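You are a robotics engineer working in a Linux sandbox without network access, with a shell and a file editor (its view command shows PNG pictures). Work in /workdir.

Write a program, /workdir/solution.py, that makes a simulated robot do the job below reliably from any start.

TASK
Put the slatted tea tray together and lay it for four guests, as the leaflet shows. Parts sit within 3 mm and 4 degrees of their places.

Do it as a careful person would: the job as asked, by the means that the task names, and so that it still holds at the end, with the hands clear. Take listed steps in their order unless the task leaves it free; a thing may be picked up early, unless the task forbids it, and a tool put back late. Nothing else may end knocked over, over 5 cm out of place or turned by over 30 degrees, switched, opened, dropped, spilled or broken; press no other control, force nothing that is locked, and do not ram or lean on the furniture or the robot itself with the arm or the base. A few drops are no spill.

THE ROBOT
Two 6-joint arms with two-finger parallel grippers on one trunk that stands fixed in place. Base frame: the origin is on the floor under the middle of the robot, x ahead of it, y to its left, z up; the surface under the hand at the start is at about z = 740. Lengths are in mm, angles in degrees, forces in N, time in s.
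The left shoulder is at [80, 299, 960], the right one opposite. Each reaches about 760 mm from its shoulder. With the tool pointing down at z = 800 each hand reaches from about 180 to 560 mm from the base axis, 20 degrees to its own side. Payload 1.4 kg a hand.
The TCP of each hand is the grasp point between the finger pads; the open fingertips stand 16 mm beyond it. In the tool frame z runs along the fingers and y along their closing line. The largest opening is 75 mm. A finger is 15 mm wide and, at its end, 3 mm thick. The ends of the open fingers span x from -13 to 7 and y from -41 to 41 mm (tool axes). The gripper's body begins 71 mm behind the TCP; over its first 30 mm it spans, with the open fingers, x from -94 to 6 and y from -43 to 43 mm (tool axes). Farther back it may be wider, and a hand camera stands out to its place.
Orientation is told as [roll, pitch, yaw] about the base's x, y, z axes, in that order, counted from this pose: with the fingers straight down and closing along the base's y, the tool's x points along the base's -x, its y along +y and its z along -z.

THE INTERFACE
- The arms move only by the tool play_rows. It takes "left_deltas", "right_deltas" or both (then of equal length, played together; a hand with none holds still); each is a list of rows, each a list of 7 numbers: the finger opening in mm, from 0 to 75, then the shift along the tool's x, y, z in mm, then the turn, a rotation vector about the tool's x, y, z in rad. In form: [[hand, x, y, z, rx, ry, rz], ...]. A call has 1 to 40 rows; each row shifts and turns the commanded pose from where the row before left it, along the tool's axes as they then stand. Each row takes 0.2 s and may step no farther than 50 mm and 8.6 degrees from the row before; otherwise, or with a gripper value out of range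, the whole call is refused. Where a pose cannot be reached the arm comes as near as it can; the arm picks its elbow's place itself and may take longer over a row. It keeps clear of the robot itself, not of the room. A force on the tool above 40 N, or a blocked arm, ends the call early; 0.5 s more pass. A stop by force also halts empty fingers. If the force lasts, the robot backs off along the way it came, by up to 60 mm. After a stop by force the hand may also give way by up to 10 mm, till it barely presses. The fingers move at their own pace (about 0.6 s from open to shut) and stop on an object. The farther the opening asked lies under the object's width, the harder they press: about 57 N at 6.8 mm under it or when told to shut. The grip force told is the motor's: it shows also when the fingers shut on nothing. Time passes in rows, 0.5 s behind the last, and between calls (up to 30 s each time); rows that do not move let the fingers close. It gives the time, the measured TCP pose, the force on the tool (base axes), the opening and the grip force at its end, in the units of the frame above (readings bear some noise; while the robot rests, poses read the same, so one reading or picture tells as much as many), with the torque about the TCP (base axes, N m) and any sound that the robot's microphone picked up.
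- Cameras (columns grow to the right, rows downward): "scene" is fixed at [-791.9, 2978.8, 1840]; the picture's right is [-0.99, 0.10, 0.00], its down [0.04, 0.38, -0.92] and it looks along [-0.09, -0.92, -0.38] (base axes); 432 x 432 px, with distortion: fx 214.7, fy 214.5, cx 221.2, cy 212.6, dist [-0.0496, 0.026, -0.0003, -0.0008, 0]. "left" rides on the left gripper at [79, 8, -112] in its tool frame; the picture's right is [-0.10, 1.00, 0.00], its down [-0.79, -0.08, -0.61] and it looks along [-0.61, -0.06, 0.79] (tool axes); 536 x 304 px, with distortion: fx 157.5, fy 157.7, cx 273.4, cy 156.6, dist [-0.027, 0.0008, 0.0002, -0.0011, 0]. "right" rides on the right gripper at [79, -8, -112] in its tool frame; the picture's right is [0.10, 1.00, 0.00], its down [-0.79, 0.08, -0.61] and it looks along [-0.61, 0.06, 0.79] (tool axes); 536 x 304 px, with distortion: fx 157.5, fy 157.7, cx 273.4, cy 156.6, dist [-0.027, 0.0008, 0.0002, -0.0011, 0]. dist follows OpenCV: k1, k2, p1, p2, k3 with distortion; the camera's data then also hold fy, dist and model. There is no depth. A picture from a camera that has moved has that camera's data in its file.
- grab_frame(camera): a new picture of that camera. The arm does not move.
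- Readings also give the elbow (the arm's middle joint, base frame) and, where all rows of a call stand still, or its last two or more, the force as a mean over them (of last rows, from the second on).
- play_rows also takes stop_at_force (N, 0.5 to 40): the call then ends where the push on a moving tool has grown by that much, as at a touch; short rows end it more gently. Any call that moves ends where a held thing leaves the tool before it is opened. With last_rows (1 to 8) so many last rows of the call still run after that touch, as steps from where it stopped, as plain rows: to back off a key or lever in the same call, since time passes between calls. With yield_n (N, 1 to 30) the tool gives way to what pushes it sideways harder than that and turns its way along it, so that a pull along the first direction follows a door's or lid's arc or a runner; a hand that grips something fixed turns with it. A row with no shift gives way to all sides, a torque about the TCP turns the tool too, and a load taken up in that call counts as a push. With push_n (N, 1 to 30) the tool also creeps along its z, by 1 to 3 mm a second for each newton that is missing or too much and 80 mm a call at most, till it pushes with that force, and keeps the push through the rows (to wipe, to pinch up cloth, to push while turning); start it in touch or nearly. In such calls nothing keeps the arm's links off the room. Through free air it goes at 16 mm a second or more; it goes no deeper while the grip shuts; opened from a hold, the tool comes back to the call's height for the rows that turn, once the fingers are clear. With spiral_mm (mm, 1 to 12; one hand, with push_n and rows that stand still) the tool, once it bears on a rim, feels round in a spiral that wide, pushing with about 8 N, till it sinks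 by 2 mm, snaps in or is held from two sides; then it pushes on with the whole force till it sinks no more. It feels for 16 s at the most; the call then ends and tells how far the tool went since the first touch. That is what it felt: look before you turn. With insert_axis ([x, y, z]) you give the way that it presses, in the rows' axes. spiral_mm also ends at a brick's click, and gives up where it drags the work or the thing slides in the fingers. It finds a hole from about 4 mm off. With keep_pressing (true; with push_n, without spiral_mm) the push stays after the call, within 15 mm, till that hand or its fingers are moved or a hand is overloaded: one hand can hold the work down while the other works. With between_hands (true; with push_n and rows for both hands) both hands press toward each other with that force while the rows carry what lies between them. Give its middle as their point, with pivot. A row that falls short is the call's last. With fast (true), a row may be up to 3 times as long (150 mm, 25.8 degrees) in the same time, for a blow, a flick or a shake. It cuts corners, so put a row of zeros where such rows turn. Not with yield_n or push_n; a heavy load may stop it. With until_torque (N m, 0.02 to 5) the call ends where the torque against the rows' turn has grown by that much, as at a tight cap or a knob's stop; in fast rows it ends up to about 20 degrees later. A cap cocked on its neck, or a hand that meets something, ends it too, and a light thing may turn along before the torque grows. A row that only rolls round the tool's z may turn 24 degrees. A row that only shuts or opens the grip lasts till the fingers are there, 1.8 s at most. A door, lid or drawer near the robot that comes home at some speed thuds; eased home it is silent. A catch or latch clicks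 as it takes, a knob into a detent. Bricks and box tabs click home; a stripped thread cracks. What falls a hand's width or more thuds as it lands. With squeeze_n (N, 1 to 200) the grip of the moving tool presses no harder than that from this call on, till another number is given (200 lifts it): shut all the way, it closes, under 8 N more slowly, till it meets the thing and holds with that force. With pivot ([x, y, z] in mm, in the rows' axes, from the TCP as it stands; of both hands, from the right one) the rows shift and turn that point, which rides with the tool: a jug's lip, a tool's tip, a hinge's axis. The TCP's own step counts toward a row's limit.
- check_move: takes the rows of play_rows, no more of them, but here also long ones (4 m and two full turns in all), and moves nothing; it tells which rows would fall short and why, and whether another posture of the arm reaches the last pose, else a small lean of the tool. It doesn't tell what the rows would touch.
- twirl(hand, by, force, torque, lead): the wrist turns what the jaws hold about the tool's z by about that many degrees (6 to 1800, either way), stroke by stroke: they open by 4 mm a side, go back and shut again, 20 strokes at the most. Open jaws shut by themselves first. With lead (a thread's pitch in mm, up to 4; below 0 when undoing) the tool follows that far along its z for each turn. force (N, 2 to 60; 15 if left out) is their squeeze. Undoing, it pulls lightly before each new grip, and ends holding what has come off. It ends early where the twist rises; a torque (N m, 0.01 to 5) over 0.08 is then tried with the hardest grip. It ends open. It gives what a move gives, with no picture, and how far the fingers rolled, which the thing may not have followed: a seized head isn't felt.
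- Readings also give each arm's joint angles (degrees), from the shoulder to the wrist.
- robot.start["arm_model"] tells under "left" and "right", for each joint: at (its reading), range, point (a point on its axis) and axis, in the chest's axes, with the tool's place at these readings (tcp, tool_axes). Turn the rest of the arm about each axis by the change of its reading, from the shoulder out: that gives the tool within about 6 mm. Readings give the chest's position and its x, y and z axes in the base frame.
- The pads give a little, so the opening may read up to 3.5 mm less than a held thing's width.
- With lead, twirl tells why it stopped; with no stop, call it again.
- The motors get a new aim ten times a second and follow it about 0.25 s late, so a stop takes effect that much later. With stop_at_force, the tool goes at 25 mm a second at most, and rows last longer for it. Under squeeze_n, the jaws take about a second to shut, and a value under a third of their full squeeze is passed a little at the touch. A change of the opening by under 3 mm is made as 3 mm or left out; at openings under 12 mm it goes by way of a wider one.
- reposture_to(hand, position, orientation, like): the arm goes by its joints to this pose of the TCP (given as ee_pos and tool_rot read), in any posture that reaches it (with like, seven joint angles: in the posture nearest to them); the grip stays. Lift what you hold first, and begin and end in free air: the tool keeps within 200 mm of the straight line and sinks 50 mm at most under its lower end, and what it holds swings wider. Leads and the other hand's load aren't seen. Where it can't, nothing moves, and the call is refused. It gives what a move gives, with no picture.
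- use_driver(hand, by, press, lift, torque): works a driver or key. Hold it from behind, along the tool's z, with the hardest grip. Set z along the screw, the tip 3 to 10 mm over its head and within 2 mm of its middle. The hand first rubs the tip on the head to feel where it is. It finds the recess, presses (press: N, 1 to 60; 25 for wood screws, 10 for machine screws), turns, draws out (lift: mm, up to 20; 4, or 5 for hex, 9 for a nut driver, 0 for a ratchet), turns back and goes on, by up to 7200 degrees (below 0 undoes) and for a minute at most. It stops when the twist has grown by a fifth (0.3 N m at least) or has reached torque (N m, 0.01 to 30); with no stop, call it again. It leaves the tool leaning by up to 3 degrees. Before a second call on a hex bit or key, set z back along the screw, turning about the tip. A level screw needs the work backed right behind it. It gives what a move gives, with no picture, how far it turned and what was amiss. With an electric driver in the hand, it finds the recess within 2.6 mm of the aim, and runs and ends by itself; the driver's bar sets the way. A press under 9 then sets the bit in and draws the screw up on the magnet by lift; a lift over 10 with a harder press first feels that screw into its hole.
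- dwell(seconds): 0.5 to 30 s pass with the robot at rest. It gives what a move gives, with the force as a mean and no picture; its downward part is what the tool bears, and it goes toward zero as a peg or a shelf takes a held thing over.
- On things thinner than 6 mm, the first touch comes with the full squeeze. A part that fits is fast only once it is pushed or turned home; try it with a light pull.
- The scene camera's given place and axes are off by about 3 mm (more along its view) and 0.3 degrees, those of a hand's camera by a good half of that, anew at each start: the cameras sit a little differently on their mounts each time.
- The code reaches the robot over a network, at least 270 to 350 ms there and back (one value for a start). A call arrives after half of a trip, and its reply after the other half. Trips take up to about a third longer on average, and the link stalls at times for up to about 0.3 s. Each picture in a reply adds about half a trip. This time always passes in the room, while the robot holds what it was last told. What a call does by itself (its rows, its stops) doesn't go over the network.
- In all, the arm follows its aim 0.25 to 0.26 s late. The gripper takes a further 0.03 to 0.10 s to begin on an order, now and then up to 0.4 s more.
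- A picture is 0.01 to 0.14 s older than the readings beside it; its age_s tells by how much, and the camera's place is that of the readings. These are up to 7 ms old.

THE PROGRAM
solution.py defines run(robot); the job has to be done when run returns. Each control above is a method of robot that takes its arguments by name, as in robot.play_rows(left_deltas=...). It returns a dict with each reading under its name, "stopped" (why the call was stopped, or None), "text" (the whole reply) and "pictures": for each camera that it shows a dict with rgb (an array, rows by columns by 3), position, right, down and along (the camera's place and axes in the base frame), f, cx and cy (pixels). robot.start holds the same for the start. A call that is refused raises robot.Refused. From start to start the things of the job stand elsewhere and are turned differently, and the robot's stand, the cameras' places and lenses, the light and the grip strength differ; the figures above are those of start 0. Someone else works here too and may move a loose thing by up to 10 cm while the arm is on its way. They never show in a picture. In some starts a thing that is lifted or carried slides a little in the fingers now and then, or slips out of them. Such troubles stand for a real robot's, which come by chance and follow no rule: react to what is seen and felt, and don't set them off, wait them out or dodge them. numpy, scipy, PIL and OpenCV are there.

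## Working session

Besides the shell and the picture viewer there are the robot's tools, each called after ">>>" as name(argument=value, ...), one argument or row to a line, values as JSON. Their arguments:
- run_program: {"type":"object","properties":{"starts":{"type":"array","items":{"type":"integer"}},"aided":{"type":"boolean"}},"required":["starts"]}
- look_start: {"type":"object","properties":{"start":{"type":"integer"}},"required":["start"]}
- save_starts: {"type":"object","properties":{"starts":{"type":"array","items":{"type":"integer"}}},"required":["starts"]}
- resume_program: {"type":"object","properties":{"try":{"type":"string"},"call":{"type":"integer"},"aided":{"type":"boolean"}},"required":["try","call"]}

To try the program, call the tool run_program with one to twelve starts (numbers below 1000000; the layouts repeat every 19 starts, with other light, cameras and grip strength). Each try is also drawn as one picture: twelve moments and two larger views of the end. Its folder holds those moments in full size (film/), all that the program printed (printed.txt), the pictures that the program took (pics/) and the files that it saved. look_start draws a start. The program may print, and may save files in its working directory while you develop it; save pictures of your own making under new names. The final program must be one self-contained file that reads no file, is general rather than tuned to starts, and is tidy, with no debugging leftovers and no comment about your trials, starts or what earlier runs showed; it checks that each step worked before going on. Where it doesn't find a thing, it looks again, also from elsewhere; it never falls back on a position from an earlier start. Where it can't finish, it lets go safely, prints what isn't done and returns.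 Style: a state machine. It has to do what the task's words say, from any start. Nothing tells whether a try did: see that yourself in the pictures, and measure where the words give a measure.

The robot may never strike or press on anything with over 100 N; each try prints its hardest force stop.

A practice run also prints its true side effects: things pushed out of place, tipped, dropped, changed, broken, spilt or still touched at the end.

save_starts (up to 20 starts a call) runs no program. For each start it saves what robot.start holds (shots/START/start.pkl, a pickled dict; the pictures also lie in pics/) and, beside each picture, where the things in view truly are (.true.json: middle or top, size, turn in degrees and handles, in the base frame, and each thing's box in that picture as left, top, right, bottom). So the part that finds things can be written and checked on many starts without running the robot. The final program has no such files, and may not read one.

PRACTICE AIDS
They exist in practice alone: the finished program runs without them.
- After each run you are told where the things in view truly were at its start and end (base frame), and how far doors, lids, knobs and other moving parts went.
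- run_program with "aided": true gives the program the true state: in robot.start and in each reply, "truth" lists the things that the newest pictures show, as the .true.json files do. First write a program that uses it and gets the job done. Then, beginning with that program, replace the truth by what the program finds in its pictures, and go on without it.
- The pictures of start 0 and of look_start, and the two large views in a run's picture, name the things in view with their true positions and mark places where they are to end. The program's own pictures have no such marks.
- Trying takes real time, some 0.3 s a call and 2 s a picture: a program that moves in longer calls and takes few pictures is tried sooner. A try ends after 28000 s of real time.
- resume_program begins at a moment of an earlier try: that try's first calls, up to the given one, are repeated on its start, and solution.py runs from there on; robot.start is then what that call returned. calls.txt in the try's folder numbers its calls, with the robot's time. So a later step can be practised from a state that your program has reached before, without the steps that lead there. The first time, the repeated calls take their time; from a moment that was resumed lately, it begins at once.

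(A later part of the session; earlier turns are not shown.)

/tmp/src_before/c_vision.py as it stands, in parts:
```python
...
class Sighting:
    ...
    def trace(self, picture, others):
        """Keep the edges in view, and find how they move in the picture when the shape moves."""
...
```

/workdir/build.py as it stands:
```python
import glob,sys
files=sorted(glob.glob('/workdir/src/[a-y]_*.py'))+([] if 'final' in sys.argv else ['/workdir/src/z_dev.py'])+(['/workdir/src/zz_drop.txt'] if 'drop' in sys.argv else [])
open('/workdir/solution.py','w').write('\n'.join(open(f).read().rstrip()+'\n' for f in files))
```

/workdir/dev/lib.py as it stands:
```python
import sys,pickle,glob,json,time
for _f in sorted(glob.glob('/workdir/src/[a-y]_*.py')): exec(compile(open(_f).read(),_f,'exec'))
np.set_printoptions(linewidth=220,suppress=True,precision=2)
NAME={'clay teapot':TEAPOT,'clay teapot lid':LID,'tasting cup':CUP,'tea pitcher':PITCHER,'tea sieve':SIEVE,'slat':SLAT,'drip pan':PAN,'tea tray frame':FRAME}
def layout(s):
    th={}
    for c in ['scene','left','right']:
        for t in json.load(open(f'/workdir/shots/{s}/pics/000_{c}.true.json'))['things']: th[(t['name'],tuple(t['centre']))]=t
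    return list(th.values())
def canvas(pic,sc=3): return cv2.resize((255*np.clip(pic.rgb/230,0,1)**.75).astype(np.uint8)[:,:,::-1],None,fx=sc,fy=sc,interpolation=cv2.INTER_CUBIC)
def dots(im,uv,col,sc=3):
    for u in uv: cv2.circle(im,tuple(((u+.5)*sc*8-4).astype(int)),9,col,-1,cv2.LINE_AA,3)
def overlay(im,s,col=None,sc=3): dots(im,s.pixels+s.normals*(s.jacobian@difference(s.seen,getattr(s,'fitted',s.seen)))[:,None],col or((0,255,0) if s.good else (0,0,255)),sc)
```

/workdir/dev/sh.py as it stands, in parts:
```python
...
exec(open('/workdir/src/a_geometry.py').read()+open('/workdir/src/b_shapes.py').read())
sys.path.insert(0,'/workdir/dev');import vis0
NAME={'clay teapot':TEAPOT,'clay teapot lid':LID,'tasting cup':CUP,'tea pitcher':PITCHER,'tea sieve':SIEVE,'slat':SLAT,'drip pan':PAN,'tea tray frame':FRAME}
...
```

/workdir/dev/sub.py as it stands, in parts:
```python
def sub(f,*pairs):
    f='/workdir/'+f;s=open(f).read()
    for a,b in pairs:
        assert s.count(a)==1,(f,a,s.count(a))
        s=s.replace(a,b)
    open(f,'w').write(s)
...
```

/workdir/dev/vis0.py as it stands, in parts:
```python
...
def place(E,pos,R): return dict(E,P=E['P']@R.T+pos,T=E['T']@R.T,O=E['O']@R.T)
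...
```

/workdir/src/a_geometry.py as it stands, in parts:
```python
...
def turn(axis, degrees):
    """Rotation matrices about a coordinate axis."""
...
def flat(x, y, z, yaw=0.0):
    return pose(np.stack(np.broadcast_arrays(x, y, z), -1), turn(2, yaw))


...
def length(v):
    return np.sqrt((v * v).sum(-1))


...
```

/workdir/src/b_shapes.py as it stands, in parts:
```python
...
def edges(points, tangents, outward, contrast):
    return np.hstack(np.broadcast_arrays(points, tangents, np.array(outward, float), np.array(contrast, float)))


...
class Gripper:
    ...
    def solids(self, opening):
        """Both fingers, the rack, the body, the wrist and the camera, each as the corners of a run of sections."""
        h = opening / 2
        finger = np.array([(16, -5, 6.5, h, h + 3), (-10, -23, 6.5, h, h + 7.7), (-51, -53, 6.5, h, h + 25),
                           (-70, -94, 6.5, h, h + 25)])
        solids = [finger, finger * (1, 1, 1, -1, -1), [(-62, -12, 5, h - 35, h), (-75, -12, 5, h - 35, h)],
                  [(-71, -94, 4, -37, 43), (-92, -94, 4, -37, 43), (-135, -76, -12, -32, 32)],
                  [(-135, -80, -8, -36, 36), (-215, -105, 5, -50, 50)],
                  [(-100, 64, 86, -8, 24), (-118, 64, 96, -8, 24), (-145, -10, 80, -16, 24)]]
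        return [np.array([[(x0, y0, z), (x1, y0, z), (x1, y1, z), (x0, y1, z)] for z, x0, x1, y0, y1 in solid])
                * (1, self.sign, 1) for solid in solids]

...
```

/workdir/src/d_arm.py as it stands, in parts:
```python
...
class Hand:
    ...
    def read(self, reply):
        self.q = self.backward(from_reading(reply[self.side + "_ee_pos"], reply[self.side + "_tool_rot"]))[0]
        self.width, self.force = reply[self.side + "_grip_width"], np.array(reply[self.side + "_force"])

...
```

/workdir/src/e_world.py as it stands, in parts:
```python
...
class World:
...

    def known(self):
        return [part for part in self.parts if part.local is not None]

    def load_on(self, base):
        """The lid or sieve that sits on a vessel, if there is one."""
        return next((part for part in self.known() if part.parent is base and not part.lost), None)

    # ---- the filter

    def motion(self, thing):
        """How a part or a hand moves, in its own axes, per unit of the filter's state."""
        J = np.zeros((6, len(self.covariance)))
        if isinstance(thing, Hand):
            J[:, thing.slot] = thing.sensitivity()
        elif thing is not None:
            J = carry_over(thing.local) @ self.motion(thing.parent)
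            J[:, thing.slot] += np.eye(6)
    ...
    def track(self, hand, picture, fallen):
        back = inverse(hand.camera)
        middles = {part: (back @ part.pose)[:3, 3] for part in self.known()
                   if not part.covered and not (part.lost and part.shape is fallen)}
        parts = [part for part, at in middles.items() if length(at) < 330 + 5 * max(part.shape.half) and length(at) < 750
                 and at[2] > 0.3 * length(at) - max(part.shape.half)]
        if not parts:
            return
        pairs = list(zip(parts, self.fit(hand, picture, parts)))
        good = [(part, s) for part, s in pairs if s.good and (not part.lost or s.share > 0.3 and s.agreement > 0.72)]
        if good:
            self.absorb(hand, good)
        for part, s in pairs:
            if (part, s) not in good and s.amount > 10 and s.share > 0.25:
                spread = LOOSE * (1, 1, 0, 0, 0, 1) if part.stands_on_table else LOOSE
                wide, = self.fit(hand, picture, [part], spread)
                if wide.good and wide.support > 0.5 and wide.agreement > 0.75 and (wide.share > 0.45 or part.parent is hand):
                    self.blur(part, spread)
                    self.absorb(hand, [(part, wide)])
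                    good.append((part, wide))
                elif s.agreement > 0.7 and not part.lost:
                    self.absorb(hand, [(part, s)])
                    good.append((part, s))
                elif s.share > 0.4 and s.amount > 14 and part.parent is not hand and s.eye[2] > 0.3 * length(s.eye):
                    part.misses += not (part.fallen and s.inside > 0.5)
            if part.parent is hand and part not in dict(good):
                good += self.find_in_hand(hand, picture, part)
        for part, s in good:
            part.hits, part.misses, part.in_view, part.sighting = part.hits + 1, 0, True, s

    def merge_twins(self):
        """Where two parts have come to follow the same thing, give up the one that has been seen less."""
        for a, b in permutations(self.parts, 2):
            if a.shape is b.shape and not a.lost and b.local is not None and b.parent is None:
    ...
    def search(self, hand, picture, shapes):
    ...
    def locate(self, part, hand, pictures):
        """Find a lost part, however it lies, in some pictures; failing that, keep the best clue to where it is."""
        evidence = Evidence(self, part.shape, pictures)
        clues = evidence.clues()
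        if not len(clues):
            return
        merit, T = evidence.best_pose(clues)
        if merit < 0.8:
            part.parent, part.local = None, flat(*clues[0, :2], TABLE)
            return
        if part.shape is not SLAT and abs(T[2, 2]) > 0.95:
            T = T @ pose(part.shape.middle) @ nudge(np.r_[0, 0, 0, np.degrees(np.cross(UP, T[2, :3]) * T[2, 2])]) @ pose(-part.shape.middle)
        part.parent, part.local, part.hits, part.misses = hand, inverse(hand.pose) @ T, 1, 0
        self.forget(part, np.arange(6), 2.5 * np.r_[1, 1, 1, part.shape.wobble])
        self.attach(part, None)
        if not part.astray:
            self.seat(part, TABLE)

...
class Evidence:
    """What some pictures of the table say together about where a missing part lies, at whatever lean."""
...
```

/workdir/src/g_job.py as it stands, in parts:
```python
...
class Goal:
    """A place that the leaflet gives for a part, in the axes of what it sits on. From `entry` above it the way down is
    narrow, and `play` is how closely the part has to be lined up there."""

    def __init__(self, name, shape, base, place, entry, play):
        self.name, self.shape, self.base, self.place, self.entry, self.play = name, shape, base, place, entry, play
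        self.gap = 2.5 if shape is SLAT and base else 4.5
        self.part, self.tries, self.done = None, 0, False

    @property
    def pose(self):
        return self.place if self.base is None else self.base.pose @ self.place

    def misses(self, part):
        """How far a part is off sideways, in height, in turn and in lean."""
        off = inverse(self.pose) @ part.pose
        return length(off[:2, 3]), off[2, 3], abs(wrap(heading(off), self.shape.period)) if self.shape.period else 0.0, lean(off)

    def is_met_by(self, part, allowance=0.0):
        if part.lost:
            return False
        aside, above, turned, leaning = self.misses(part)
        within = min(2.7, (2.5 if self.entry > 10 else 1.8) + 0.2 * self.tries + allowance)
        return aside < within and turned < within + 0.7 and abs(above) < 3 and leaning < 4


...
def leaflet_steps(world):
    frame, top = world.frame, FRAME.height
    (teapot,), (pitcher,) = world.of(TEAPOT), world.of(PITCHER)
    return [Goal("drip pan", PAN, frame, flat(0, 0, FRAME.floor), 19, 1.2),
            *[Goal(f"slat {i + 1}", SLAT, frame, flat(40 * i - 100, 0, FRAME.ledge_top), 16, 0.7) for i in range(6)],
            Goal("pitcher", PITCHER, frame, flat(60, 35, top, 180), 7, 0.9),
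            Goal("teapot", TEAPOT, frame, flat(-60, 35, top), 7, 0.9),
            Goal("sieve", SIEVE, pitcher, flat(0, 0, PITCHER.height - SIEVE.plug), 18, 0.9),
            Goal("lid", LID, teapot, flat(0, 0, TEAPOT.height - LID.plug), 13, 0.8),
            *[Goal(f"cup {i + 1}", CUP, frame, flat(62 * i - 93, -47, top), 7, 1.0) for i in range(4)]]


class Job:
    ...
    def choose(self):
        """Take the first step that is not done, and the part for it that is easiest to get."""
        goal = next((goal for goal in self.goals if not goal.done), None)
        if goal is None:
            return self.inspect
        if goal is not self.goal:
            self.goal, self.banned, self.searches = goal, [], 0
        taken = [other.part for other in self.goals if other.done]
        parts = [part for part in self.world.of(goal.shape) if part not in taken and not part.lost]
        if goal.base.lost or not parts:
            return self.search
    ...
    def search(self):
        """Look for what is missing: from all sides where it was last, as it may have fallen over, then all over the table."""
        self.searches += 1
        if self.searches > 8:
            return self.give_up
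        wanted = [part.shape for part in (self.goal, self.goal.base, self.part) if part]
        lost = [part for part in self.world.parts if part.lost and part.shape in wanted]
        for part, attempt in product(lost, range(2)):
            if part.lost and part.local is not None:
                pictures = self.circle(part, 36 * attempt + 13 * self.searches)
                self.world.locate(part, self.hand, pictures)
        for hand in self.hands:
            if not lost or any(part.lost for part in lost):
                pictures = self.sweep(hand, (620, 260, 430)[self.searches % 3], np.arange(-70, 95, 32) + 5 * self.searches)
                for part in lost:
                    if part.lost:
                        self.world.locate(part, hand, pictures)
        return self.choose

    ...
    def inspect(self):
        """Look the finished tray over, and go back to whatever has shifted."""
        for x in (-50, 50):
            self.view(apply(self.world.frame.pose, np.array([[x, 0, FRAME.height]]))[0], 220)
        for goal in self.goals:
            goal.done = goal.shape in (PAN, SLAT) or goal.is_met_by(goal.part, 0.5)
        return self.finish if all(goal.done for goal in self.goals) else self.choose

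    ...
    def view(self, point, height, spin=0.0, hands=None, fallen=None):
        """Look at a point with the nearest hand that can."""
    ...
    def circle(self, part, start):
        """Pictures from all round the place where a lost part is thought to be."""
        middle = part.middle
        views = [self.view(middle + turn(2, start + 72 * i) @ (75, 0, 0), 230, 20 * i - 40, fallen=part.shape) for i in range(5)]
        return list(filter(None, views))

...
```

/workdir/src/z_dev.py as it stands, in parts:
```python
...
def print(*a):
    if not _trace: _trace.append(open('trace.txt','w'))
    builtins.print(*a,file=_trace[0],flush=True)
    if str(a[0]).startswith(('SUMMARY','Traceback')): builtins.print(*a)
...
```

```bash
cd /workdir; cat > /tmp/a.py <<'E'
import re,glob,numpy as np
from collections import defaultdict
np.set_printoptions(precision=2,suppress=True,linewidth=200)
D=defaultdict(list)
for f in sorted(glob.glob('runs/02[3-6]_*/trace.txt')):
    L=open(f).read().split('\n');goal=None;prev=None;state=None;post=None
    def flush():
        global post
        if post and pre: D[goal.rstrip(' 0123456789')].append(pre+post+[natt])
        post=None
    pre=None;natt=0
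    for l in L:
        m=re.match(r' *\d+s (\w+) ?(.*)',l)
        if m:
            flush()
            if m[1]=='reach': goal=re.match(r'(.*?) (left|right)',m[2])[1];pre=None;natt=0
            last,state=state,m[1];continue
        m=re.search(r'est \[(.*?)\] yaw (\S+) lean \S+ TRUE \[(.*?)\] yaw (\S+)',l)
        if m:
            v=[*map(float,m[1].split()),float(m[2]),*map(float,m[3].split()),float(m[4])]
            if state in('set_down','feel_in'): pre=v;natt+=1
            if state=='check' and last in('set_down','feel_in'): post=v
for k,v in D.items():
    v=np.array(v);print(k,len(v),'looks',v[:,16].mean().round(1))
    for name,a in (('pre est',v[:,0:4]),('post est',v[:,8:12]),('post true',v[:,12:16]),('post-pre',v[:,8:12]-v[:,0:4]),('true-est',v[:,12:16]-v[:,8:12])):
        print('   ',f'{name:10s}',a.mean(0),a.std(0),'r pct50/90/max',np.percentile(np.hypot(a[:,0],a[:,1]),[50,90,100]),'yaw max',np.abs(a[:,3]).max())
E
python3 /tmp/a.py; sed -n 1,400p src/b_shapes.py | grep -n -i -E "class |plug|PITCHER|SIEVE|LID" | head -40
```

```text
drip pan 38 looks 4.3
    pre est    [-0.16 -0.13  1.22  0.01] [0.49 0.69 0.97 0.13] r pct50/90/max [0.72 1.29 1.71] yaw max 0.4
    post est   [-0.54 -0.11  0.07 -0.04] [0.72 0.82 0.29 0.12] r pct50/90/max [1.04 1.81 2.67] yaw max 0.3
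    post true  [-0.27 -0.29 -0.3   0.  ] [1.02 1.18 0.   0.  ] r pct50/90/max [1.   2.   3.96] yaw max 0.0
    post-pre   [-0.38  0.02 -1.15 -0.05] [0.55 0.66 0.82 0.05] r pct50/90/max [0.52 1.23 3.77] yaw max 0.10000000000000003
    true-est   [ 0.27 -0.19 -0.37  0.04] [0.72 0.7  0.29 0.12] r pct50/90/max [0.72 1.33 4.11] yaw max 0.3
slat 221 looks 8.5
    pre est    [ 0.17 -0.22  0.36 -0.04] [0.47 0.62 1.07 0.16] r pct50/90/max [0.63 1.21 3.  ] yaw max 1.1
    post est   [0.11 0.01 0.34 0.  ] [0.66 1.11 1.24 0.19] r pct50/90/max [ 0.71  1.22 12.4 ] yaw max 1.0
    post true  [-0.04  0.13  0.14 -0.01] [0.62 1.13 0.86 0.12] r pct50/90/max [ 1.    1.41 11.18] yaw max 1.0
    post-pre   [-0.06  0.23 -0.02  0.04] [0.4  0.81 0.59 0.17] r pct50/90/max [ 0.3   0.73 10.29] yaw max 1.1
    true-est   [-0.15  0.12 -0.2  -0.01] [0.57 0.54 0.8  0.15] r pct50/90/max [0.63 1.24 2.19] yaw max 0.4
pitcher 37 looks 5.6
    pre est    [-0.08  0.38 -0.49 -0.04] [0.46 0.53 0.32 0.23] r pct50/90/max [0.78 1.17 1.39] yaw max 0.7
    post est   [-0.17  0.29  0.    0.46] [0.72 0.72 0.   0.99] r pct50/90/max [1.   1.62 1.98] yaw max 4.2
    post true  [-0.42  0.04  0.    0.65] [0.92 0.93 0.   1.55] r pct50/90/max [1.41 2.09 2.83] yaw max 5.0
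    post-pre   [-0.08 -0.09  0.49  0.51] [0.58 0.4  0.32 0.98] r pct50/90/max [0.64 1.02 1.22] yaw max 4.5
    true-est   [-0.26 -0.25  0.    0.18] [0.59 0.41 0.   0.86] r pct50/90/max [0.76 1.1  1.5 ] yaw max 2.5
teapot 36 looks 7.2
    pre est    [ 0.1  -0.11 -0.33 -0.02] [0.53 0.74 1.56 0.18] r pct50/90/max [0.73 1.13 2.82] yaw max 0.6
    post est   [ 0.14 -0.18 -0.   -0.05] [0.88 0.87 0.02 0.44] r pct50/90/max [0.93 1.71 3.4 ] yaw max 1.4
    post true  [ 1.2   0.05 -0.5   0.17] [1.05 0.98 0.   0.5 ] r pct50/90/max [1.41 2.7  4.12] yaw max 2.0
    post-pre   [ 0.04 -0.07  0.33 -0.04] [0.66 0.36 1.55 0.37] r pct50/90/max [0.41 1.03 2.67] yaw max 1.0999999999999999
    true-est   [ 1.06  0.23 -0.5   0.22] [0.53 0.37 0.02 0.35] r pct50/90/max [1.12 1.75 2.21] yaw max 0.9
sieve 33 looks 5.9
    pre est    [0.3  0.23 0.27 0.  ] [0.88 0.74 1.33 0.  ] r pct50/90/max [0.92 1.71 2.33] yaw max 0.0
    post est   [0.05 0.24 0.2  0.  ] [0.53 0.89 1.11 0.  ] r pct50/90/max [0.78 1.5  2.83] yaw max 0.0
    post true  [ 0.   -0.06  0.    0.  ] [0.82 0.74 0.   0.  ] r pct50/90/max [1.   1.41 2.24] yaw max 0.0
    post-pre   [-0.25  0.01 -0.07  0.  ] [0.8  0.75 0.9  0.  ] r pct50/90/max [0.76 1.77 2.51] yaw max 0.0
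    true-est   [-0.05 -0.3  -0.2   0.  ] [0.65 0.8  1.11 0.  ] r pct50/90/max [0.63 1.31 3.85] yaw max 0.0
lid 31 looks 5.7
    pre est    [-0.07  0.44 -0.73  0.  ] [0.6  0.95 1.39 0.  ] r pct50/90/max [1.02 1.97 2.33] yaw max 0.0
    post est   [ 0.2  -0.23 -0.04  0.  ] [0.65 0.79 0.05 0.  ] r pct50/90/max [0.85 1.58 2.15] yaw max 0.0
    post true  [-1.18  0.1   0.    0.  ] [0.67 0.81 0.   0.  ] r pct50/90/max [1.41 2.24 3.19] yaw max 0.0
    post-pre   [ 0.27 -0.67  0.7   0.  ] [0.57 0.96 1.38 0.  ] r pct50/90/max [0.91 1.84 4.37] yaw max 0.0
    true-est   [-1.38  0.33  0.04  0.  ] [0.49 0.45 0.05 0.  ] r pct50/90/max [1.5  2.16 2.24] yaw max 0.0
cup 132 looks 4.4
    pre est    [ 0.03 -0.06 -0.29  0.  ] [0.53 0.59 0.73 0.  ] r pct50/90/max [0.71 1.2  1.56] yaw max 0.0
    post est   [-0.01 -0.32 -0.01  0.  ] [0.95 0.78 0.03 0.  ] r pct50/90/max [1.   1.9  3.62] yaw max 0.0
    post true  [-0.04  0.01  0.    0.  ] [1.13 0.82 0.   0.  ] r pct50/90/max [1.   2.24 4.  ] yaw max 0.0
    post-pre   [-0.04 -0.26  0.28  0.  ] [0.77 0.57 0.72 0.  ] r pct50/90/max [0.6  1.41 3.33] yaw max 0.0
    true-est   [-0.04  0.33  0.01  0.  ] [0.58 0.48 0.03 0.  ] r pct50/90/max [0.67 1.3  1.84] yaw max 0.0
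54:class Lathe:
55:    """A solid of revolution, given as (radius, height) from the bottom up."""
84:class Shape:
125:class Frame(Shape):
150:class Pan(Shape):
163:class Slat(Shape):
181:class Teapot(Shape):
202:class Pitcher(Shape):
203:    name, half, height, waist, period, contrast = "pitcher", (32, 28), 66, 36, 360, GREEN
216:class Sieve(Shape):
217:    name, half, height, waist, contrast, covers, plug = "sieve", (29, 29), 26, 25, STEEL, Pitcher, 14
229:class Lid(Shape):
230:    name, half, height, waist, contrast, covers, plug = "lid", (21, 21), 29, 11, CLAY, Teapot, 8
247:class Cup(Shape):
259:SHAPES = FRAME, PAN, SLAT, TEAPOT, PITCHER, SIEVE, LID, CUP = (
260:    Frame(), Pan(), Slat(), Teapot(), Pitcher(), Sieve(), Lid(), Cup())
263:class Gripper:
270:    def solids(self, opening):
275:        solids = [finger, finger * (1, 1, 1, -1, -1), [(-62, -12, 5, h - 35, h), (-75, -12, 5, h - 35, h)],
279:        return [np.array([[(x0, y0, z), (x1, y0, z), (x1, y1, z), (x0, y1, z)] for z, x0, x1, y0, y1 in solid])
280:                * (1, self.sign, 1) for solid in solids]
285:        for solid in self.solids(opening):
286:            for a, b in zip(solid, solid[1:]):
```

```bash
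cd /workdir; awk '/^ *[0-9]+s/{t=$1+0} t>=549 && t<=700' runs/026_start16/trace.txt | cut -c1-200 | head -50; cat dev/t3.py | head -40
```

```text
   549s reach teapot left fam 0 at [362.5 847.1 740.1] lean 0 tilt 50 to ('table', array([275., 705.]))
    355 l see  1  P0.81   grasp [72.3  7.1 62.5 -0.7 -0.2  0.2] M[362.5 847.1 768.6] L0 T[359.0, 851.0, 768.0] -50.0 0
   557s grasp 
    357 l see  1  P0.64   grasp [47.3  4.4 36.4 -0.4  0.3  0.7] M[362.4 846.8 768.6] L0 T[359.0, 851.0, 768.0] -50.0 0
    360 l see  2  P0.73   grasp [42.7 -0.  32.7 -0.3  0.5  0.3] M[362.5 846.7 768.6] L0 T[359.0, 851.0, 768.0] -50.0 0
    362 l see  1  P0.79   grasp [ 2.4 -2.   0.6  0.2  0.   0. ] M[362.5 846.7 768.6] L0 T[359.0, 851.0, 768.0] -50.0 0
    365 l see  1  P0.83   grasp [ 6.5  2.   1.3 -0.   0.4  0.4] M[362.4 846.6 768.6] L0 T[359.0, 851.0, 768.0] -50.0 0
    368 l see  1  P0.85   grasp [-2.8 -0.5 -0.9  0.1 -0.1 -0.1] M[362.4 846.6 768.6] L0 T[359.0, 851.0, 768.0] -50.0 0
    371 l see  1  P0.82   grasp [-1.1 -0.1  0.8 -0.1  0.  -0. ] M[362.4 846.6 768.6] L0 T[359.0, 851.0, 768.0] -50.0 0
   581s carry width 57.8
    374 l see  2  P0.82   inhand [ 3.4 -0.  -0.  -0.   0.1 -0.4]
   DROP teapot share 0.29 from [352.9 804.4 788.2] lean 25
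carry: practice drop
   595s recover 
   600s search 
    383 l see  4F -- ['teapot'] 
    385 l see  0  -- ['teapot'] 
    387 l see  1  -- ['teapot'] 
    389 l see  1  -- ['teapot'] 
    391 l see  1  -- ['teapot'] 
no way to take the teapot to its place
   614s search 
    393 l see  5F -- ['teapot']  M[387.7 783.  771.3] L95 T[384.0, 787.0, 768.0] -130.0 94
    395 l see  1  -- ['teapot']  M[387.6 782.9 771.3] L95 T[384.0, 787.0, 768.0] -130.0 94
    397 l see  1  -- ['teapot']  M[387.7 783.  771.3] L95 T[384.0, 787.0, 768.0] -130.0 94
    399 l see  1  -- ['teapot']  M[387.7 783.  771.3] L95 T[384.0, 787.0, 768.0] -130.0 94
    401 l see  0  -- ['teapot']  M[387.7 783.  771.3] L95 T[384.0, 787.0, 768.0] -130.0 94
no way to take the teapot to its place
   638s search 
    403 l see  4F -- ['teapot']  M[387.7 782.1 771.5] L96 T[384.0, 787.0, 768.0] -130.0 94
    405 l see  0  -- ['teapot']  M[387.7 782.1 771.5] L96 T[384.0, 787.0, 768.0] -130.0 94
    407 l see  1  -- ['teapot']  M[387.6 782.  771.4] L96 T[384.0, 787.0, 768.0] -130.0 94
    409 l see  1  -- ['teapot']  M[387.7 782.  771.3] L96 T[384.0, 787.0, 768.0] -130.0 94
    411 l see  0  -- ['teapot']  M[387.7 782.  771.3] L96 T[384.0, 787.0, 768.0] -130.0 94
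no way to take the teapot to its place
   662s search 
    413 l see  4F -- ['teapot']  M[387.8 782.8 771. ] L96 T[384.0, 787.0, 768.0] -130.0 94
    415 l see  0  -- ['teapot']  M[387.8 782.8 771. ] L96 T[384.0, 787.0, 768.0] -130.0 94
    417 l see  1  -- ['teapot']  M[387.8 782.7 770.8] L96 T[384.0, 787.0, 768.0] -130.0 94
    419 l see  1  -- ['teapot']  M[387.9 782.7 770.8] L96 T[384.0, 787.0, 768.0] -130.0 94
    421 l see  0  -- ['teapot']  M[387.9 782.7 770.8] L96 T[384.0, 787.0, 768.0] -130.0 94
no way to take the teapot to its place
   685s search 
    423 l see  4F -- ['teapot']  M[387.2 782.  771.9] L96 T[384.0, 787.0, 768.0] -130.0 94
    425 l see  1  -- ['teapot']  M[387.2 782.  771.9] L96 T[384.0, 787.0, 768.0] -130.0 94
    427 l see  2  -- ['teapot']  M[387.2 781.9 771.8] L96 T[384.0, 787.0, 768.0] -130.0 94
    429 l see  1  -- ['teapot']  M[387.3 781.9 771.7] L96 T[384.0, 787.0, 768.0] -130.0 94
    431 l see  0  -- ['teapot']  M[387.3 781.9 771.7] L96 T[384.0, 787.0, 768.0] -130.0 94
no way to take the teapot to its place
from off import *
def maps(R,W):
    W.bare,W.white=R.L['bare'],R.L['white']
    for n,l in R.looks.items():
        pass
        for sh,T,v,lost in R.parts(n):
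            if v and T[2,3]<743: W.occupied[cells_under(apply(T,sh.skin[::9]),CELL)]=True
def tryplan(W,p,target):
    t0=time.time();c,h,gr,k,spot=Planner(W,p).plan(target)
    if c==np.inf: print('  no plan');return
    T=p.resting@gr.approach[k];print(f'  cost {c:.0f} {h.side} {type(gr).__name__} w{gr.width} tool {T[:3,3]} z {T[:3,2]} y {T[:3,1]} spot',spot if spot is None else 'direct' if spot is target else spot[:3,3],f'{time.time()-t0:.1f}s')
    if spot is None:
        h.q=h.joints_for(raised(T,35))[0];p.parent,p.local=h,inverse(gr.held[k]);t0=time.time();S=Planner(W,p).spot_for(h,gr.release)
        if S is None: print('  no spot');return
        T=S@gr.held[k];print(f'  spot {S[:3,3]} lean {lean(S):.0f} tool {T[:3,3]} z {T[:3,2]} y {T[:3,1]} {time.time()-t0:.1f}s')
if __name__=='__main__':
  for run,n in (('023_start8',205),('023_start12',125)):
    R=Run(run);W,h,pic=at_look(R,n);maps(R,W)
    W.look(h,fallen=SLAT)
    for p in W.of(SLAT):
        if not p.lost and lean(p.pose)>6: print(run,p.middle,lean(p.pose));tryplan(W,p,W.frame.pose@flat(-20,0,36))
  R=Run('023_start7');n=max(R.looks);W,h,pic=at_look(R,n);maps(R,W)
  L=W.leaflet()
  for p in W.of(CUP): print(p.middle,L[cells_under(p.middle,CELL)]);p.pose[2,3]<750 and tryplan(W,p,W.frame.pose@flat(93,-47,48))
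```

```bash
cd /workdir; sed -n 84,260p src/b_shapes.py | grep -v '^$' | cut -c1-170; cat src/zz_drop.txt
```

```text
class Shape:
    """A kind of part, standing on z = 0. Its period is the turn after which it looks the same (0: any turn), its waist
    the height of the middle of what one sees of it, its skin a grid of points on its upper side and its surface a cloud
    all round it. Its rests are the leans at which it lies still. In its place it may cover the rim of another kind."""
    count, period, covers, rests, most_lean = 1, 0, (), (0,), 180
    def __init__(self):
        x, y = (np.linspace(-h, h, int(h / 0.75) + 1) for h in self.half)
        skin = np.stack(np.meshgrid(x, y, self.height + 1.0), -1).reshape(-1, 3)
        falling = np.arange(len(skin))
        while len(falling):
            gap = self.distance(skin[falling])
            falling = falling[(gap > 0.3) & (skin[falling, 2] > 0)]
            skin[falling, 2] -= np.maximum(0.25, 0.8 * self.distance(skin[falling]))
        self.skin = skin[skin[:, 2] > 0]
        self.middle = np.array([0, 0, self.height / 2])
        self.wobble = 57 / np.array([max(self.half[1], self.height / 2), max(self.half[0], self.height / 2), max(self.half)])
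        rng = np.random.default_rng(0)
        cloud = self.middle + rng.uniform(-1, 1, (50000, 3)) * (*self.half, self.height / 2)
        self.surface = cloud[np.abs(self.distance(cloud) + 0.5) < 0.7][:4000]
        self.extremes = np.unique(self.surface[(self.surface @ rng.normal(size=(3, 150))).argmax(0)], axis=0)
    def backs(self, E, eye, T=np.eye(4)):
        """Which edges the eye sees in front of this shape; T leads from their axes to the shape's."""
        points = apply(T, E[:, POINT] + E[:, OUTWARD])[:, None]
        return self.distance(points + unit(points - eye) * np.arange(5.0, 60, 5)[:, None]).min(1, initial=1.0) < 0
    def rim(self, curve, thickness, eye):
        E = outer_edge(curve, thickness, eye, self.contrast)
        own = self.backs(E, eye)
        E[own, POINT] -= 0.35 * E[own, OUTWARD]
        E[own, CONTRAST] = BRIGHT
        return E[~own | self.opens_to(eye)]
    def opens_to(self, eye):
        return eye[2] - self.height > 0.15 * length(eye)
    def flanks(self, E, eye):
        return E[~self.backs(E, eye)]
class Frame(Shape):
    name, half, height, waist, period, contrast = "frame", (136, 88), 48, 24, 180, DARK_RED
    inner, ledge, ledge_top, floor = (120.3, 80.4), 69.5, 36.0, 7.8
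    def __init__(self):
        super().__init__()
        ledges = [line((x - 14, s * self.ledge, self.ledge_top), (x + 14, s * self.ledge, self.ledge_top), (0, s, 0), BRIGHT, 9)
                  for x in range(-100, 101, 40) for s in (-1, 1)]
        inner = np.vstack([rectangle(*self.inner, self.height - 0.4, BRIGHT, 4, 7), *ledges])
        inner[:, OUTWARD] *= -1
        self.brinks = np.vstack([inner, rectangle(135.8, 88.2, self.height - 0.4, BRIGHT, 4, 9)])
    def distance(self, P):
        block = box_distance(P, (0, 0, self.height / 2), (*self.half, self.height / 2))
        well = box_distance(P, (0, 0, self.floor + 500), (self.inner[0], self.ledge, 500))
        pockets = box_distance(P, (0, 0, self.ledge_top + 500), (*self.inner, 500))
        return np.maximum(block, -np.minimum(well, pockets))
    def outline(self, eye, up):
        """The border against the table, and the edges at which a light top meets a dark wall."""
        top, foot = (rectangle(135.6, 88.1, z, self.contrast, 4, 7) for z in (self.height - 0.4, 0.4))
        brinks = self.brinks[(unit(eye - self.brinks[:, POINT]) * self.brinks[:, OUTWARD]).sum(1) > 0.15]
        return np.vstack([top[~facing(top, eye)], foot[facing(foot, eye)], brinks])
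class Pan(Shape):
    name, half, height, waist, period, contrast = "drip pan", (117, 67), 25, 20, 180, STEEL
    wall, fin, most_lean = 22.5, (29.0, 3.0), 35
    def distance(self, P):
        walls = box_distance(P[..., :2], 0, self.half) + 0.3 * (self.wall - P[..., 2])
        shell = np.maximum(np.maximum(walls, np.abs(P[..., 2] - self.wall / 2) - self.wall / 2), np.minimum(-walls, P[..., 2]) - 2)
        return np.minimum(shell, box_distance(P, (0, 0, self.height / 2), (*self.fin, self.height / 2)))
    def outline(self, eye, up):
        return rectangle(*self.half, self.wall, self.contrast, 14, 6)
class Slat(Shape):
    name, half, height, waist, period, contrast, count, covers = "slat", (15, 79), 12, 11, 180, YELLOW, 6, Frame
    rests, most_lean = (0, 90), 110
    def distance(self, P):
        return box_distance(P, (0, 0, self.height / 2), (*self.half, self.height / 2))
    def outline(self, eye, up):
        """The border round the faces that are turned up, since only these stand out from the table."""
        half, normals = np.array([14.85, 78.9, 6]), np.vstack([np.eye(3), -np.eye(3)])
        lit = (normals @ up > 0.13) & (normals @ (eye - self.middle) > np.tile(half, 2)) | (normals @ up == np.abs(up).max())
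        sides = [(self.middle + (a + b) * half, np.cross(a, b) * (half - 2), b) for a, b in product(normals[lit], normals[~lit])]
        E = np.vstack([line(at - along, at + along, outward, self.contrast, 5.5) for at, along, outward in sides if along.any()])
        shaded = E[(E[:, POINT][:, 1] * np.sign(eye[1]) < -78) & (length(eye) < 220)]
        shaded[:, CONTRAST] = SHADED_YELLOW
        return np.vstack([E, shaded])
class Teapot(Shape):
    name, half, height, waist, period, contrast = "teapot", (59, 29), 57, 27, 360, CLAY
    body = Lathe((17, 0), (24, 6), (27.7, 13), (28.8, 20), (28, 30), (23.7, 43), (19.8, 53), (19.5, 57))
    spout = resample([(25.8, 0, 22), (36, 0, 25), (43.1, 0, 33.9), (47.3, 0, 45.4), (54.2, 0, 54.6)], 3.5)
    handle = resample([(-22.7, 0, 42.8), (-34, 0, 47.5), (-46, 0, 45.7), (-52, 0, 35), (-48.5, 0, 25), (-40.2, 0, 17.6),
                       (-27.5, 0, 15)], 3.5)
    bars = ((spout, np.linspace(6.5, 3.2, len(spout[0]))), (handle, np.full(len(handle[0]), 3.2)))
    mouth, rests = loop(17.9, 56.4, 28), (0, 72, 94, 110, 180)
    def distance(self, P):
        d = self.body.distance(P)
        for (points, _), thickness in self.bars:
            d = np.minimum(d, (length(P[..., None, :] - points[::2]) - thickness[::2]).min(-1))
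        return d
    def outline(self, eye, up):
        bars = [tube(curve, thickness, eye, side, CLAY) for curve, thickness in self.bars for side in (-1, 1)]
        border = self.flanks(np.vstack([self.body.outline(eye, CLAY), outer_edge(self.mouth, 1.3, eye, CLAY), *bars]), eye)
        return np.vstack([border, tube(self.mouth, 1.3, eye, -1, (0.7, 0, 0))]) if self.opens_to(eye) else border
class Pitcher(Shape):
    name, half, height, waist, period, contrast = "pitcher", (32, 28), 66, 36, 360, GREEN
    body = Lathe((19, 0), (22.4, 6), (26.6, 14), (28.1, 22), (26.9, 34), (25.5, 48), (24.6, 57), (25.5, 66))
    mouth, rests = loop(lambda angle: 24.3 + 6.1 * np.exp(-(angle / 17) ** 2), 66.3, 56), (0, 94, 180)
    def distance(self, P):
        return np.minimum(self.body.distance(P), length(P - (27, 0, 62)) - 4)
    def outline(self, eye, up):
        inner = tube(self.mouth, 1.5, eye, -1, BRIGHT)
        return np.vstack([self.flanks(self.body.outline(eye, GREEN), eye), self.rim(self.mouth, 1.2, eye),
                          inner[(inner[:, POINT][:, :2] @ unit(eye[:2]) > -5) & self.opens_to(eye)]])
class Sieve(Shape):
    name, half, height, waist, contrast, covers, plug = "sieve", (29, 29), 26, 25, STEEL, Pitcher, 14
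    body = Lathe((16, 0), (19, 13.5), (27.5, 14.5), (29, 26))
    mouth, rests = loop(28.6, 26.3, 44), (0, 50, 180)
    def distance(self, P):
        return self.body.distance(P)
    def outline(self, eye, up):
        mouth = outer_edge(self.mouth, 0.7, eye, STEEL)
        return mouth if eye[2] > 0 else self.flanks(np.vstack([mouth, self.body.outline(eye, STEEL)]), eye)
class Lid(Shape):
    name, half, height, waist, contrast, covers, plug = "lid", (21, 21), 29, 11, CLAY, Teapot, 8
    body = Lathe((15.5, 0), (15.5, 8), (21, 8.2), (21, 10.5), (5, 17), (4.5, 18), (6, 21), (6, 26), (4, 29))
    brim, dome, rests = loop(19.9, 8.8, 36), loop(12, 14, 12)[0], (0, 130)
    def distance(self, P):
        return self.body.distance(P)
    def outline(self, eye, up):
        if not self.opens_to(eye):
            return self.flanks(np.vstack([outer_edge(self.brim, 1.2, eye, CLAY), self.body.outline(eye, CLAY)]), eye)
        ray = unit(eye - (0, 0, 23))
        across = unit(np.cross(UP, ray))
        angle = np.radians(np.linspace(-60, 60, 7))[:, None]
        outward = np.cos(angle) * np.cross(across, ray) + np.sin(angle) * across
        return np.vstack([tube(self.brim, 1.2, eye, 1, CLAY), edges((0, 0, 23) + 7 * outward, np.cross(ray, outward), outward, DARK)])
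class Cup(Shape):
    name, half, height, waist, contrast, count = "cup", (24, 24), 32, 23, STEEL, 4
    body = Lathe((12.5, 0), (12.5, 3), (16.9, 6), (21, 12), (21.4, 20), (22.7, 27), (24.2, 32))
    mouth, rests = loop(23.1, 32.2, 36), (0, 55, 80, 180)
    def distance(self, P):
        return self.body.distance(P)
    def outline(self, eye, up):
        return np.vstack([self.flanks(self.body.outline(eye, STEEL), eye), self.rim(self.mouth, 1.2, eye)])
SHAPES = FRAME, PAN, SLAT, TEAPOT, PITCHER, SIEVE, LID, CUP = (
    Frame(), Pan(), Slat(), Teapot(), Pitcher(), Sieve(), Lid(), Cup())
def DEV(job,rec):
    rng=np.random.default_rng(int(abs(rec.start['left_ee_pos'][0]*1000+rec.start['right_ee_pos'][1]*77))+1)
    names=['drip pan','slat 2','slat 4','slat 6','pitcher','teapot','sieve','lid','cup 1','cup 2','cup 4']
    w=np.array([.6,.6,.6,.6,3,3,1.5,1.5,1,1,1]);todo=set(rng.choice(names,3,replace=False,p=w/w.sum()));print('SUMMARY drops',sorted(map(str,todo)))
    for hand in job.hands:
        def follow(way,*a,f=hand.follow,hand=hand,**k):
            if job._state=='carry' and job.goal.name in todo and len(way)>8:
                todo.discard(job.goal.name);share=rng.uniform(.2,.7);f(way[:int(len(way)*share)],*a,**k)
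                if job.part.shape.period!=180:
                    T=raised(hand.pose,25);Ts=[T@pose(R=turn(i,a)) for i,a in((1,42),(1,-35),(0,42),(0,-42))];P=Planner(job.world,job.part)
                    Ts=[U for U in Ts if hand.joints_for(U)[1]>12 and P.depths(apply(U,hand.gripper.cloud(75)),20)[0]<-15]
                    if Ts: job._state='tilt';hand.shift(T);hand.shift(Ts[rng.integers(len(Ts))])
                print(f'   DROP {job.goal.name} share {share:.2f} from {job.part.pose[:3,3]} lean {lean(job.part.pose):.0f}')
                hand.fingers(min(75,job.grips.width+16));hand.fingers(0);raise Trouble('practice drop')
            return f(way,*a,**k)
        hand.follow=follow
```

```bash
cd /workdir; cat > /tmp/e.py <<'E'
import sys; sys.path.insert(0,'/workdir/dev')
from sub import *
sub('src/b_shapes.py',
('''        finger = np.array([(16, -5, 6.5, h, h + 3), (-10, -23, 6.5, h, h + 7.7), (-51, -53, 6.5, h, h + 25),
                           (-70, -94, 6.5, h, h + 25)])
''','''        finger = np.array([(16, -5, 6.5, h, h + 3), (-10, -23, 6.5, h, h + 7.7), (-40, -45, 6.5, h, h + 20.5),
                           (-48, -94, 6.5, h, h + 25), (-70, -94, 6.5, h, h + 25)])
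'''),
('''                  [(-135, -80, -8, -36, 36), (-215, -105, 5, -50, 50)],
''','''                  [(-62, -94, -76, -h, 35 - h), (-75, -94, -76, -h, 35 - h)],
                  [(-135, -80, -8, -36, 36), (-215, -105, 5, -50, 50)],
'''),
('Both fingers, the rack, the body, the wrist and the camera, each as the corners of a run of sections.','Both fingers, the near rack, the body, the far rack, the wrist and the camera, as corners of runs of sections.'))
sub('src/e_world.py',
('''if not part.covered and not (part.lost and part.shape is fallen)}''','''if not part.covered and not (part.lost and part.shape is fallen and part.parent is None)}'''),
('''                    part.misses += not (part.fallen and s.inside > 0.5)
''','''                    part.misses += not (part.fallen and s.inside > 0.5 or self.is_capped(part) and s.agreement > 0.25)
'''),
('''            part.hits, part.misses, part.in_view, part.sighting = part.hits + 1, 0, True, s

''','''            part.hits, part.misses, part.in_view, part.sighting = part.hits + 1, 0, True, s
            if isinstance(part.parent, Part):
                part.parent.misses = 0

'''),
('''    # ---- the filter
''','''    def is_capped(self, base):
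        """Whether a lid or sieve, on a vessel or just over it, hides its best edges."""
        return any(isinstance(base.shape, part.shape.covers) and length(part.middle - base.middle) < 90 and not part.lost
                   for part in self.known() if part.shape is not SLAT)

    # ---- the filter
'''),
('''        evidence = Evidence(self, part.shape, pictures)
        clues = evidence.clues()
''','''        if not part.lost or part is self.frame:
            return
        evidence = Evidence(self, part.shape, pictures)
        clues = evidence.clues()
'''))
sub('src/g_job.py',
('''                    if part.lost:
                        self.world.locate(part, hand, pictures)
''','''                    self.world.locate(part, hand, pictures)
'''),
('''        middle = part.middle
        views = [self.view(middle + turn(2, start + 72 * i) @ (75, 0, 0), 230, 20 * i - 40, fallen=part.shape) for i in range(5)]
''','''        middle, fallen = part.middle, None if part is self.world.frame else part.shape
        views = [self.view(middle + turn(2, start + 72 * i) @ (75, 0, 0), 230, 20 * i - 40, fallen=fallen) for i in range(5)]
'''),
('''    narrow, and `play` is how closely the part has to be lined up there."""

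    def __init__(self, name, shape, base, place, entry, play):
        self.name, self.shape, self.base, self.place, self.entry, self.play = name, shape, base, place, entry, play
''','''    narrow, and `play` is how closely the part has to be lined up there. Once let go it may be `within` of the place."""

    def __init__(self, name, shape, base, place, entry, play, within=2.5):
        self.name, self.shape, self.base, self.place = name, shape, base, place
        self.entry, self.play, self.within = entry, play, within
'''),
('''        within = min(2.7, (2.5 if self.entry > 10 else 1.8) + 0.2 * self.tries + allowance)
''','''        within = min(2.7, self.within + 0.3 * self.tries + allowance)
'''),
('flat(60, 35, top, 180), 7, 0.9)','flat(60, 35, top, 180), 7, 0.9, 1.2)'),
('flat(-60, 35, top), 7, 0.9)','flat(-60, 35, top), 7, 0.9, 1.2)'),
('flat(62 * i - 93, -47, top), 7, 1.0)','flat(62 * i - 93, -47, top), 7, 1.0, 1.7)'),
('''        """Take the first step that is not done, and the part for it that is easiest to get."""
''','''        """Take the first step that is not done, or no longer, and the part for it that is easiest to get."""
        for goal in self.goals:
            if goal.done and goal.shape not in (PAN, SLAT) and goal.part.in_view:
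                goal.done = goal.is_met_by(goal.part, 1.0)
'''),
('goal.is_met_by(goal.part, 0.5)','goal.is_met_by(goal.part, 1.0)'),
)
E
python3 /tmp/e.py && python3 build.py && cat dev/plan.py | head -50
```

```text
# plan all layouts offline from the truth
from lib import *
class Fake:
    def __init__(s,st): s.start=st
def setup(s):
    st=pickle.load(open(f'shots/{s}/start.pkl','rb'));H=[Hand(Fake(st),k) for k in('left','right')];W=World(H)
    for t in layout(s):
        if t['name'] in NAME:
            p=[p for p in W.of(NAME[t['name']]) if p.local is None]
            if p: p[0].local=flat(*t['centre'][:2],740,t['yaw']);W.occupied[cells_under(apply(p[0].pose,p[0].shape.skin),CELL)]=True
    F=apply(inverse(W.frame.pose),W.cells);W.bare[18:]=1;S=np.vstack([apply(inverse(W.frame.pose)@p.pose,p.shape.skin) for p in W.known()]);y0=max(275,S[np.abs(S[:,0])<230][:,1].max()+20);m=(F[...,1]>y0)&(np.abs(F[...,0])<210);W.bare[m]=0;W.white[m]=1
    return W
if __name__=='__main__':
  for s in [int(a) for a in sys.argv[1:]] or range(19):
    W=setup(s);goals=leaflet_steps(W);taken=[];out=[];t0=time.time()
    for g in goals:
        parts=[p for p in W.of(g.shape) if p not in taken and not p.lost]
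        if not parts or g.base.lost: out.append(g.name+':?');continue
        txt=g.name.replace(' ','')[:6]+':'
        for hop in range(3):
            tg=g.pose;plans={p:Planner(W,p).plan(tg) for p in parts};p=min(plans,key=lambda p:plans[p][0]);c,h,gr,k,spot=plans[p];spot=None if spot is tg else spot
            if c==np.inf: txt+=f'NONE{p.pose[:2,3]}';break
            G=gr.held[k];A=gr.approach[k];f=GRIPS[g.shape].index(gr);txt+=f"{h.side[0]}{'/abc'[f] if f else ''}{np.sign(-G[:3,0][2])*(180-lean(G)):.0f}"+(f"({c:.0f})" if c>15 else '')
            try:
                h.follow=None;h.opening=gr.opening;h.q=Planner(W).route(h,raised(p.pose@A,gr.entry+40))[-1];h.q=h.joints_for(raised(p.pose@A,35))[0];h.opening=gr.width
                p.parent,p.local=h,inverse(G);P=Planner(W,p);T=g.pose if spot is None else spot;S=P.turn_for(h,T,gr.release);way=P.route(h,raised(T@S@G,g.entry+18));h.q=way[-1];top=h.pose_at(way)[:,2,3].max()-740
                if top>200: txt+=f'^{top:.0f}'
            except Trouble as e: txt+='ROUTE'+('c' if p.parent else 'r');T=g.pose if spot is None else spot;S=np.eye(4)
            p.parent,p.local=None,T@S
            if spot is None: break
            txt+='>';parts=[p]
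        p.parent,p.local=g.base,g.place;taken.append(p);out.extend([txt] if '(' in txt or 'N' in txt or 'R' in txt else [])
    print(s,f'{time.time()-t0:.0f}s',*out)
```

```bash
cd /workdir; (python3 dev/plan.py 0 1 2 3 4 5 6 7 8 9 > /tmp/p1 & python3 dev/plan.py 10 11 12 13 14 15 16 17 18 > /tmp/p2; wait); cat /tmp/p1 /tmp/p2 | cut -c1-260; grep -c -E "NONE|ROUTE" /tmp/p1 /tmp/p2
```

```text
0 9s slat5:la20(68)>l0 slat6:l38(79)>l0 pitche:r0(34)>l0 teapot:l30(35) lid:l20(25) cup2:l-10(16) cup3:l30(35) cup 4:?
1 6s slat6:r0(40)>l0 pitche:r-10(45)>l0 teapot:l38(59)>l0 lid:l30(35)
2 11s slat5:l-30(56)>l0 slat6:la0(107)>l0 pitche:l-20(33) teapot:la54(97)>l0 lid:l38(59)>l0 cup3:l30(37) cup 4:?
3 11s drippa:l30(59) slat1:l10(37) slat2:r0(52)>l20(20) slat3:r0(47)>l10 slat5:r-20(32) slat6:r10(33) teapot:lb58(154)>l30(35) lid:l38(98)>l30(35) cup1:r0(42)>l0 cup2:r30(35) cup3:r38(69)>r10 cup4:r58(107)>l0
4 7s slat6:la20(85)>l0 pitche:l20(20) teapot:l54(83)>l0 lid:l38(63)>l0 cup4:l30(44)
5 7s slat6:r38(71)>l0 pitche:l20(33) teapot:l30(57) sieve:r0(34)>l0 cup3:l20(20) cup4:l30(35)
6 9s slat6:r50(78)>l0 pitche:r0(33)>l0 teapot:l38(59)>l0 cup2:l-10(15) cup3:l20(20) cup4:l30(35)
7 7s slat6:l30(66)>l0 pitche:r0(34)>l0 teapot:la54(93)>l0 lid:l30(35) cup3:l30(35) cup 4:?
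8 6s slat6:l20(20) pitche:la61(98)>l0 teapot:l20(20)
9 14s slat5:l-20(50) slat6:rb50(119)>l0 pitche:r0(37)>l0 teapot:l50(78)>l0 lid:l30(35) cup2:l10(17) cup3:l38(65)>l0 cup4:l38(67)>l0
10 8s slat5:l30(65)>l0 slat6:la0(88)>l0 teapot:l38(66)>l0 cup4:l20(25)
11 5s pitche:r20(20) teapot:l30(35) cup 4:?
12 9s slat5:l30(57)>l0 slat6:ra0(58)>l0 pitche:l20(20) teapot:l38(59)>l0 sieve:l38(60)>l0 cup3:l-10(17) cup 4:?
13 7s slat6:rb45(94)>r0 teapot:l30(35) cup4:r20(23)
14 8s slat5:l-20(36) slat6:l38(73)>l0 pitche:r0(39)>l0 teapot:l30(51)>l0 lid:l58(93)>l0 cup4:l30(35)
15 7s slat6:l38(73)>l0 pitche:r10(38)>l0 teapot:l30(37) lid:l45(67)>l0 cup3:l20(32) cup4:l30(35)
16 5s slat6:l0(48) teapot:l50(73)>l0 cup4:l30(47)
17 10s slat5:la0(63)>l0 slat6:l50(91)>l0 pitche:r10(39)>l0 teapot:l45(71)>l0 lid:l20(27)
18 21s slat5:la0(61)>l0 slat6:rb50(113)>l0 pitche:l20(20) teapot:la54(95)>l0 sieve:r0(36)>l0 lid:l30(35) cup1:l0(18) cup2:l20(20) cup3:l10(35) cup4:la61(129)>l0
/tmp/p1:0
/tmp/p2:0
```

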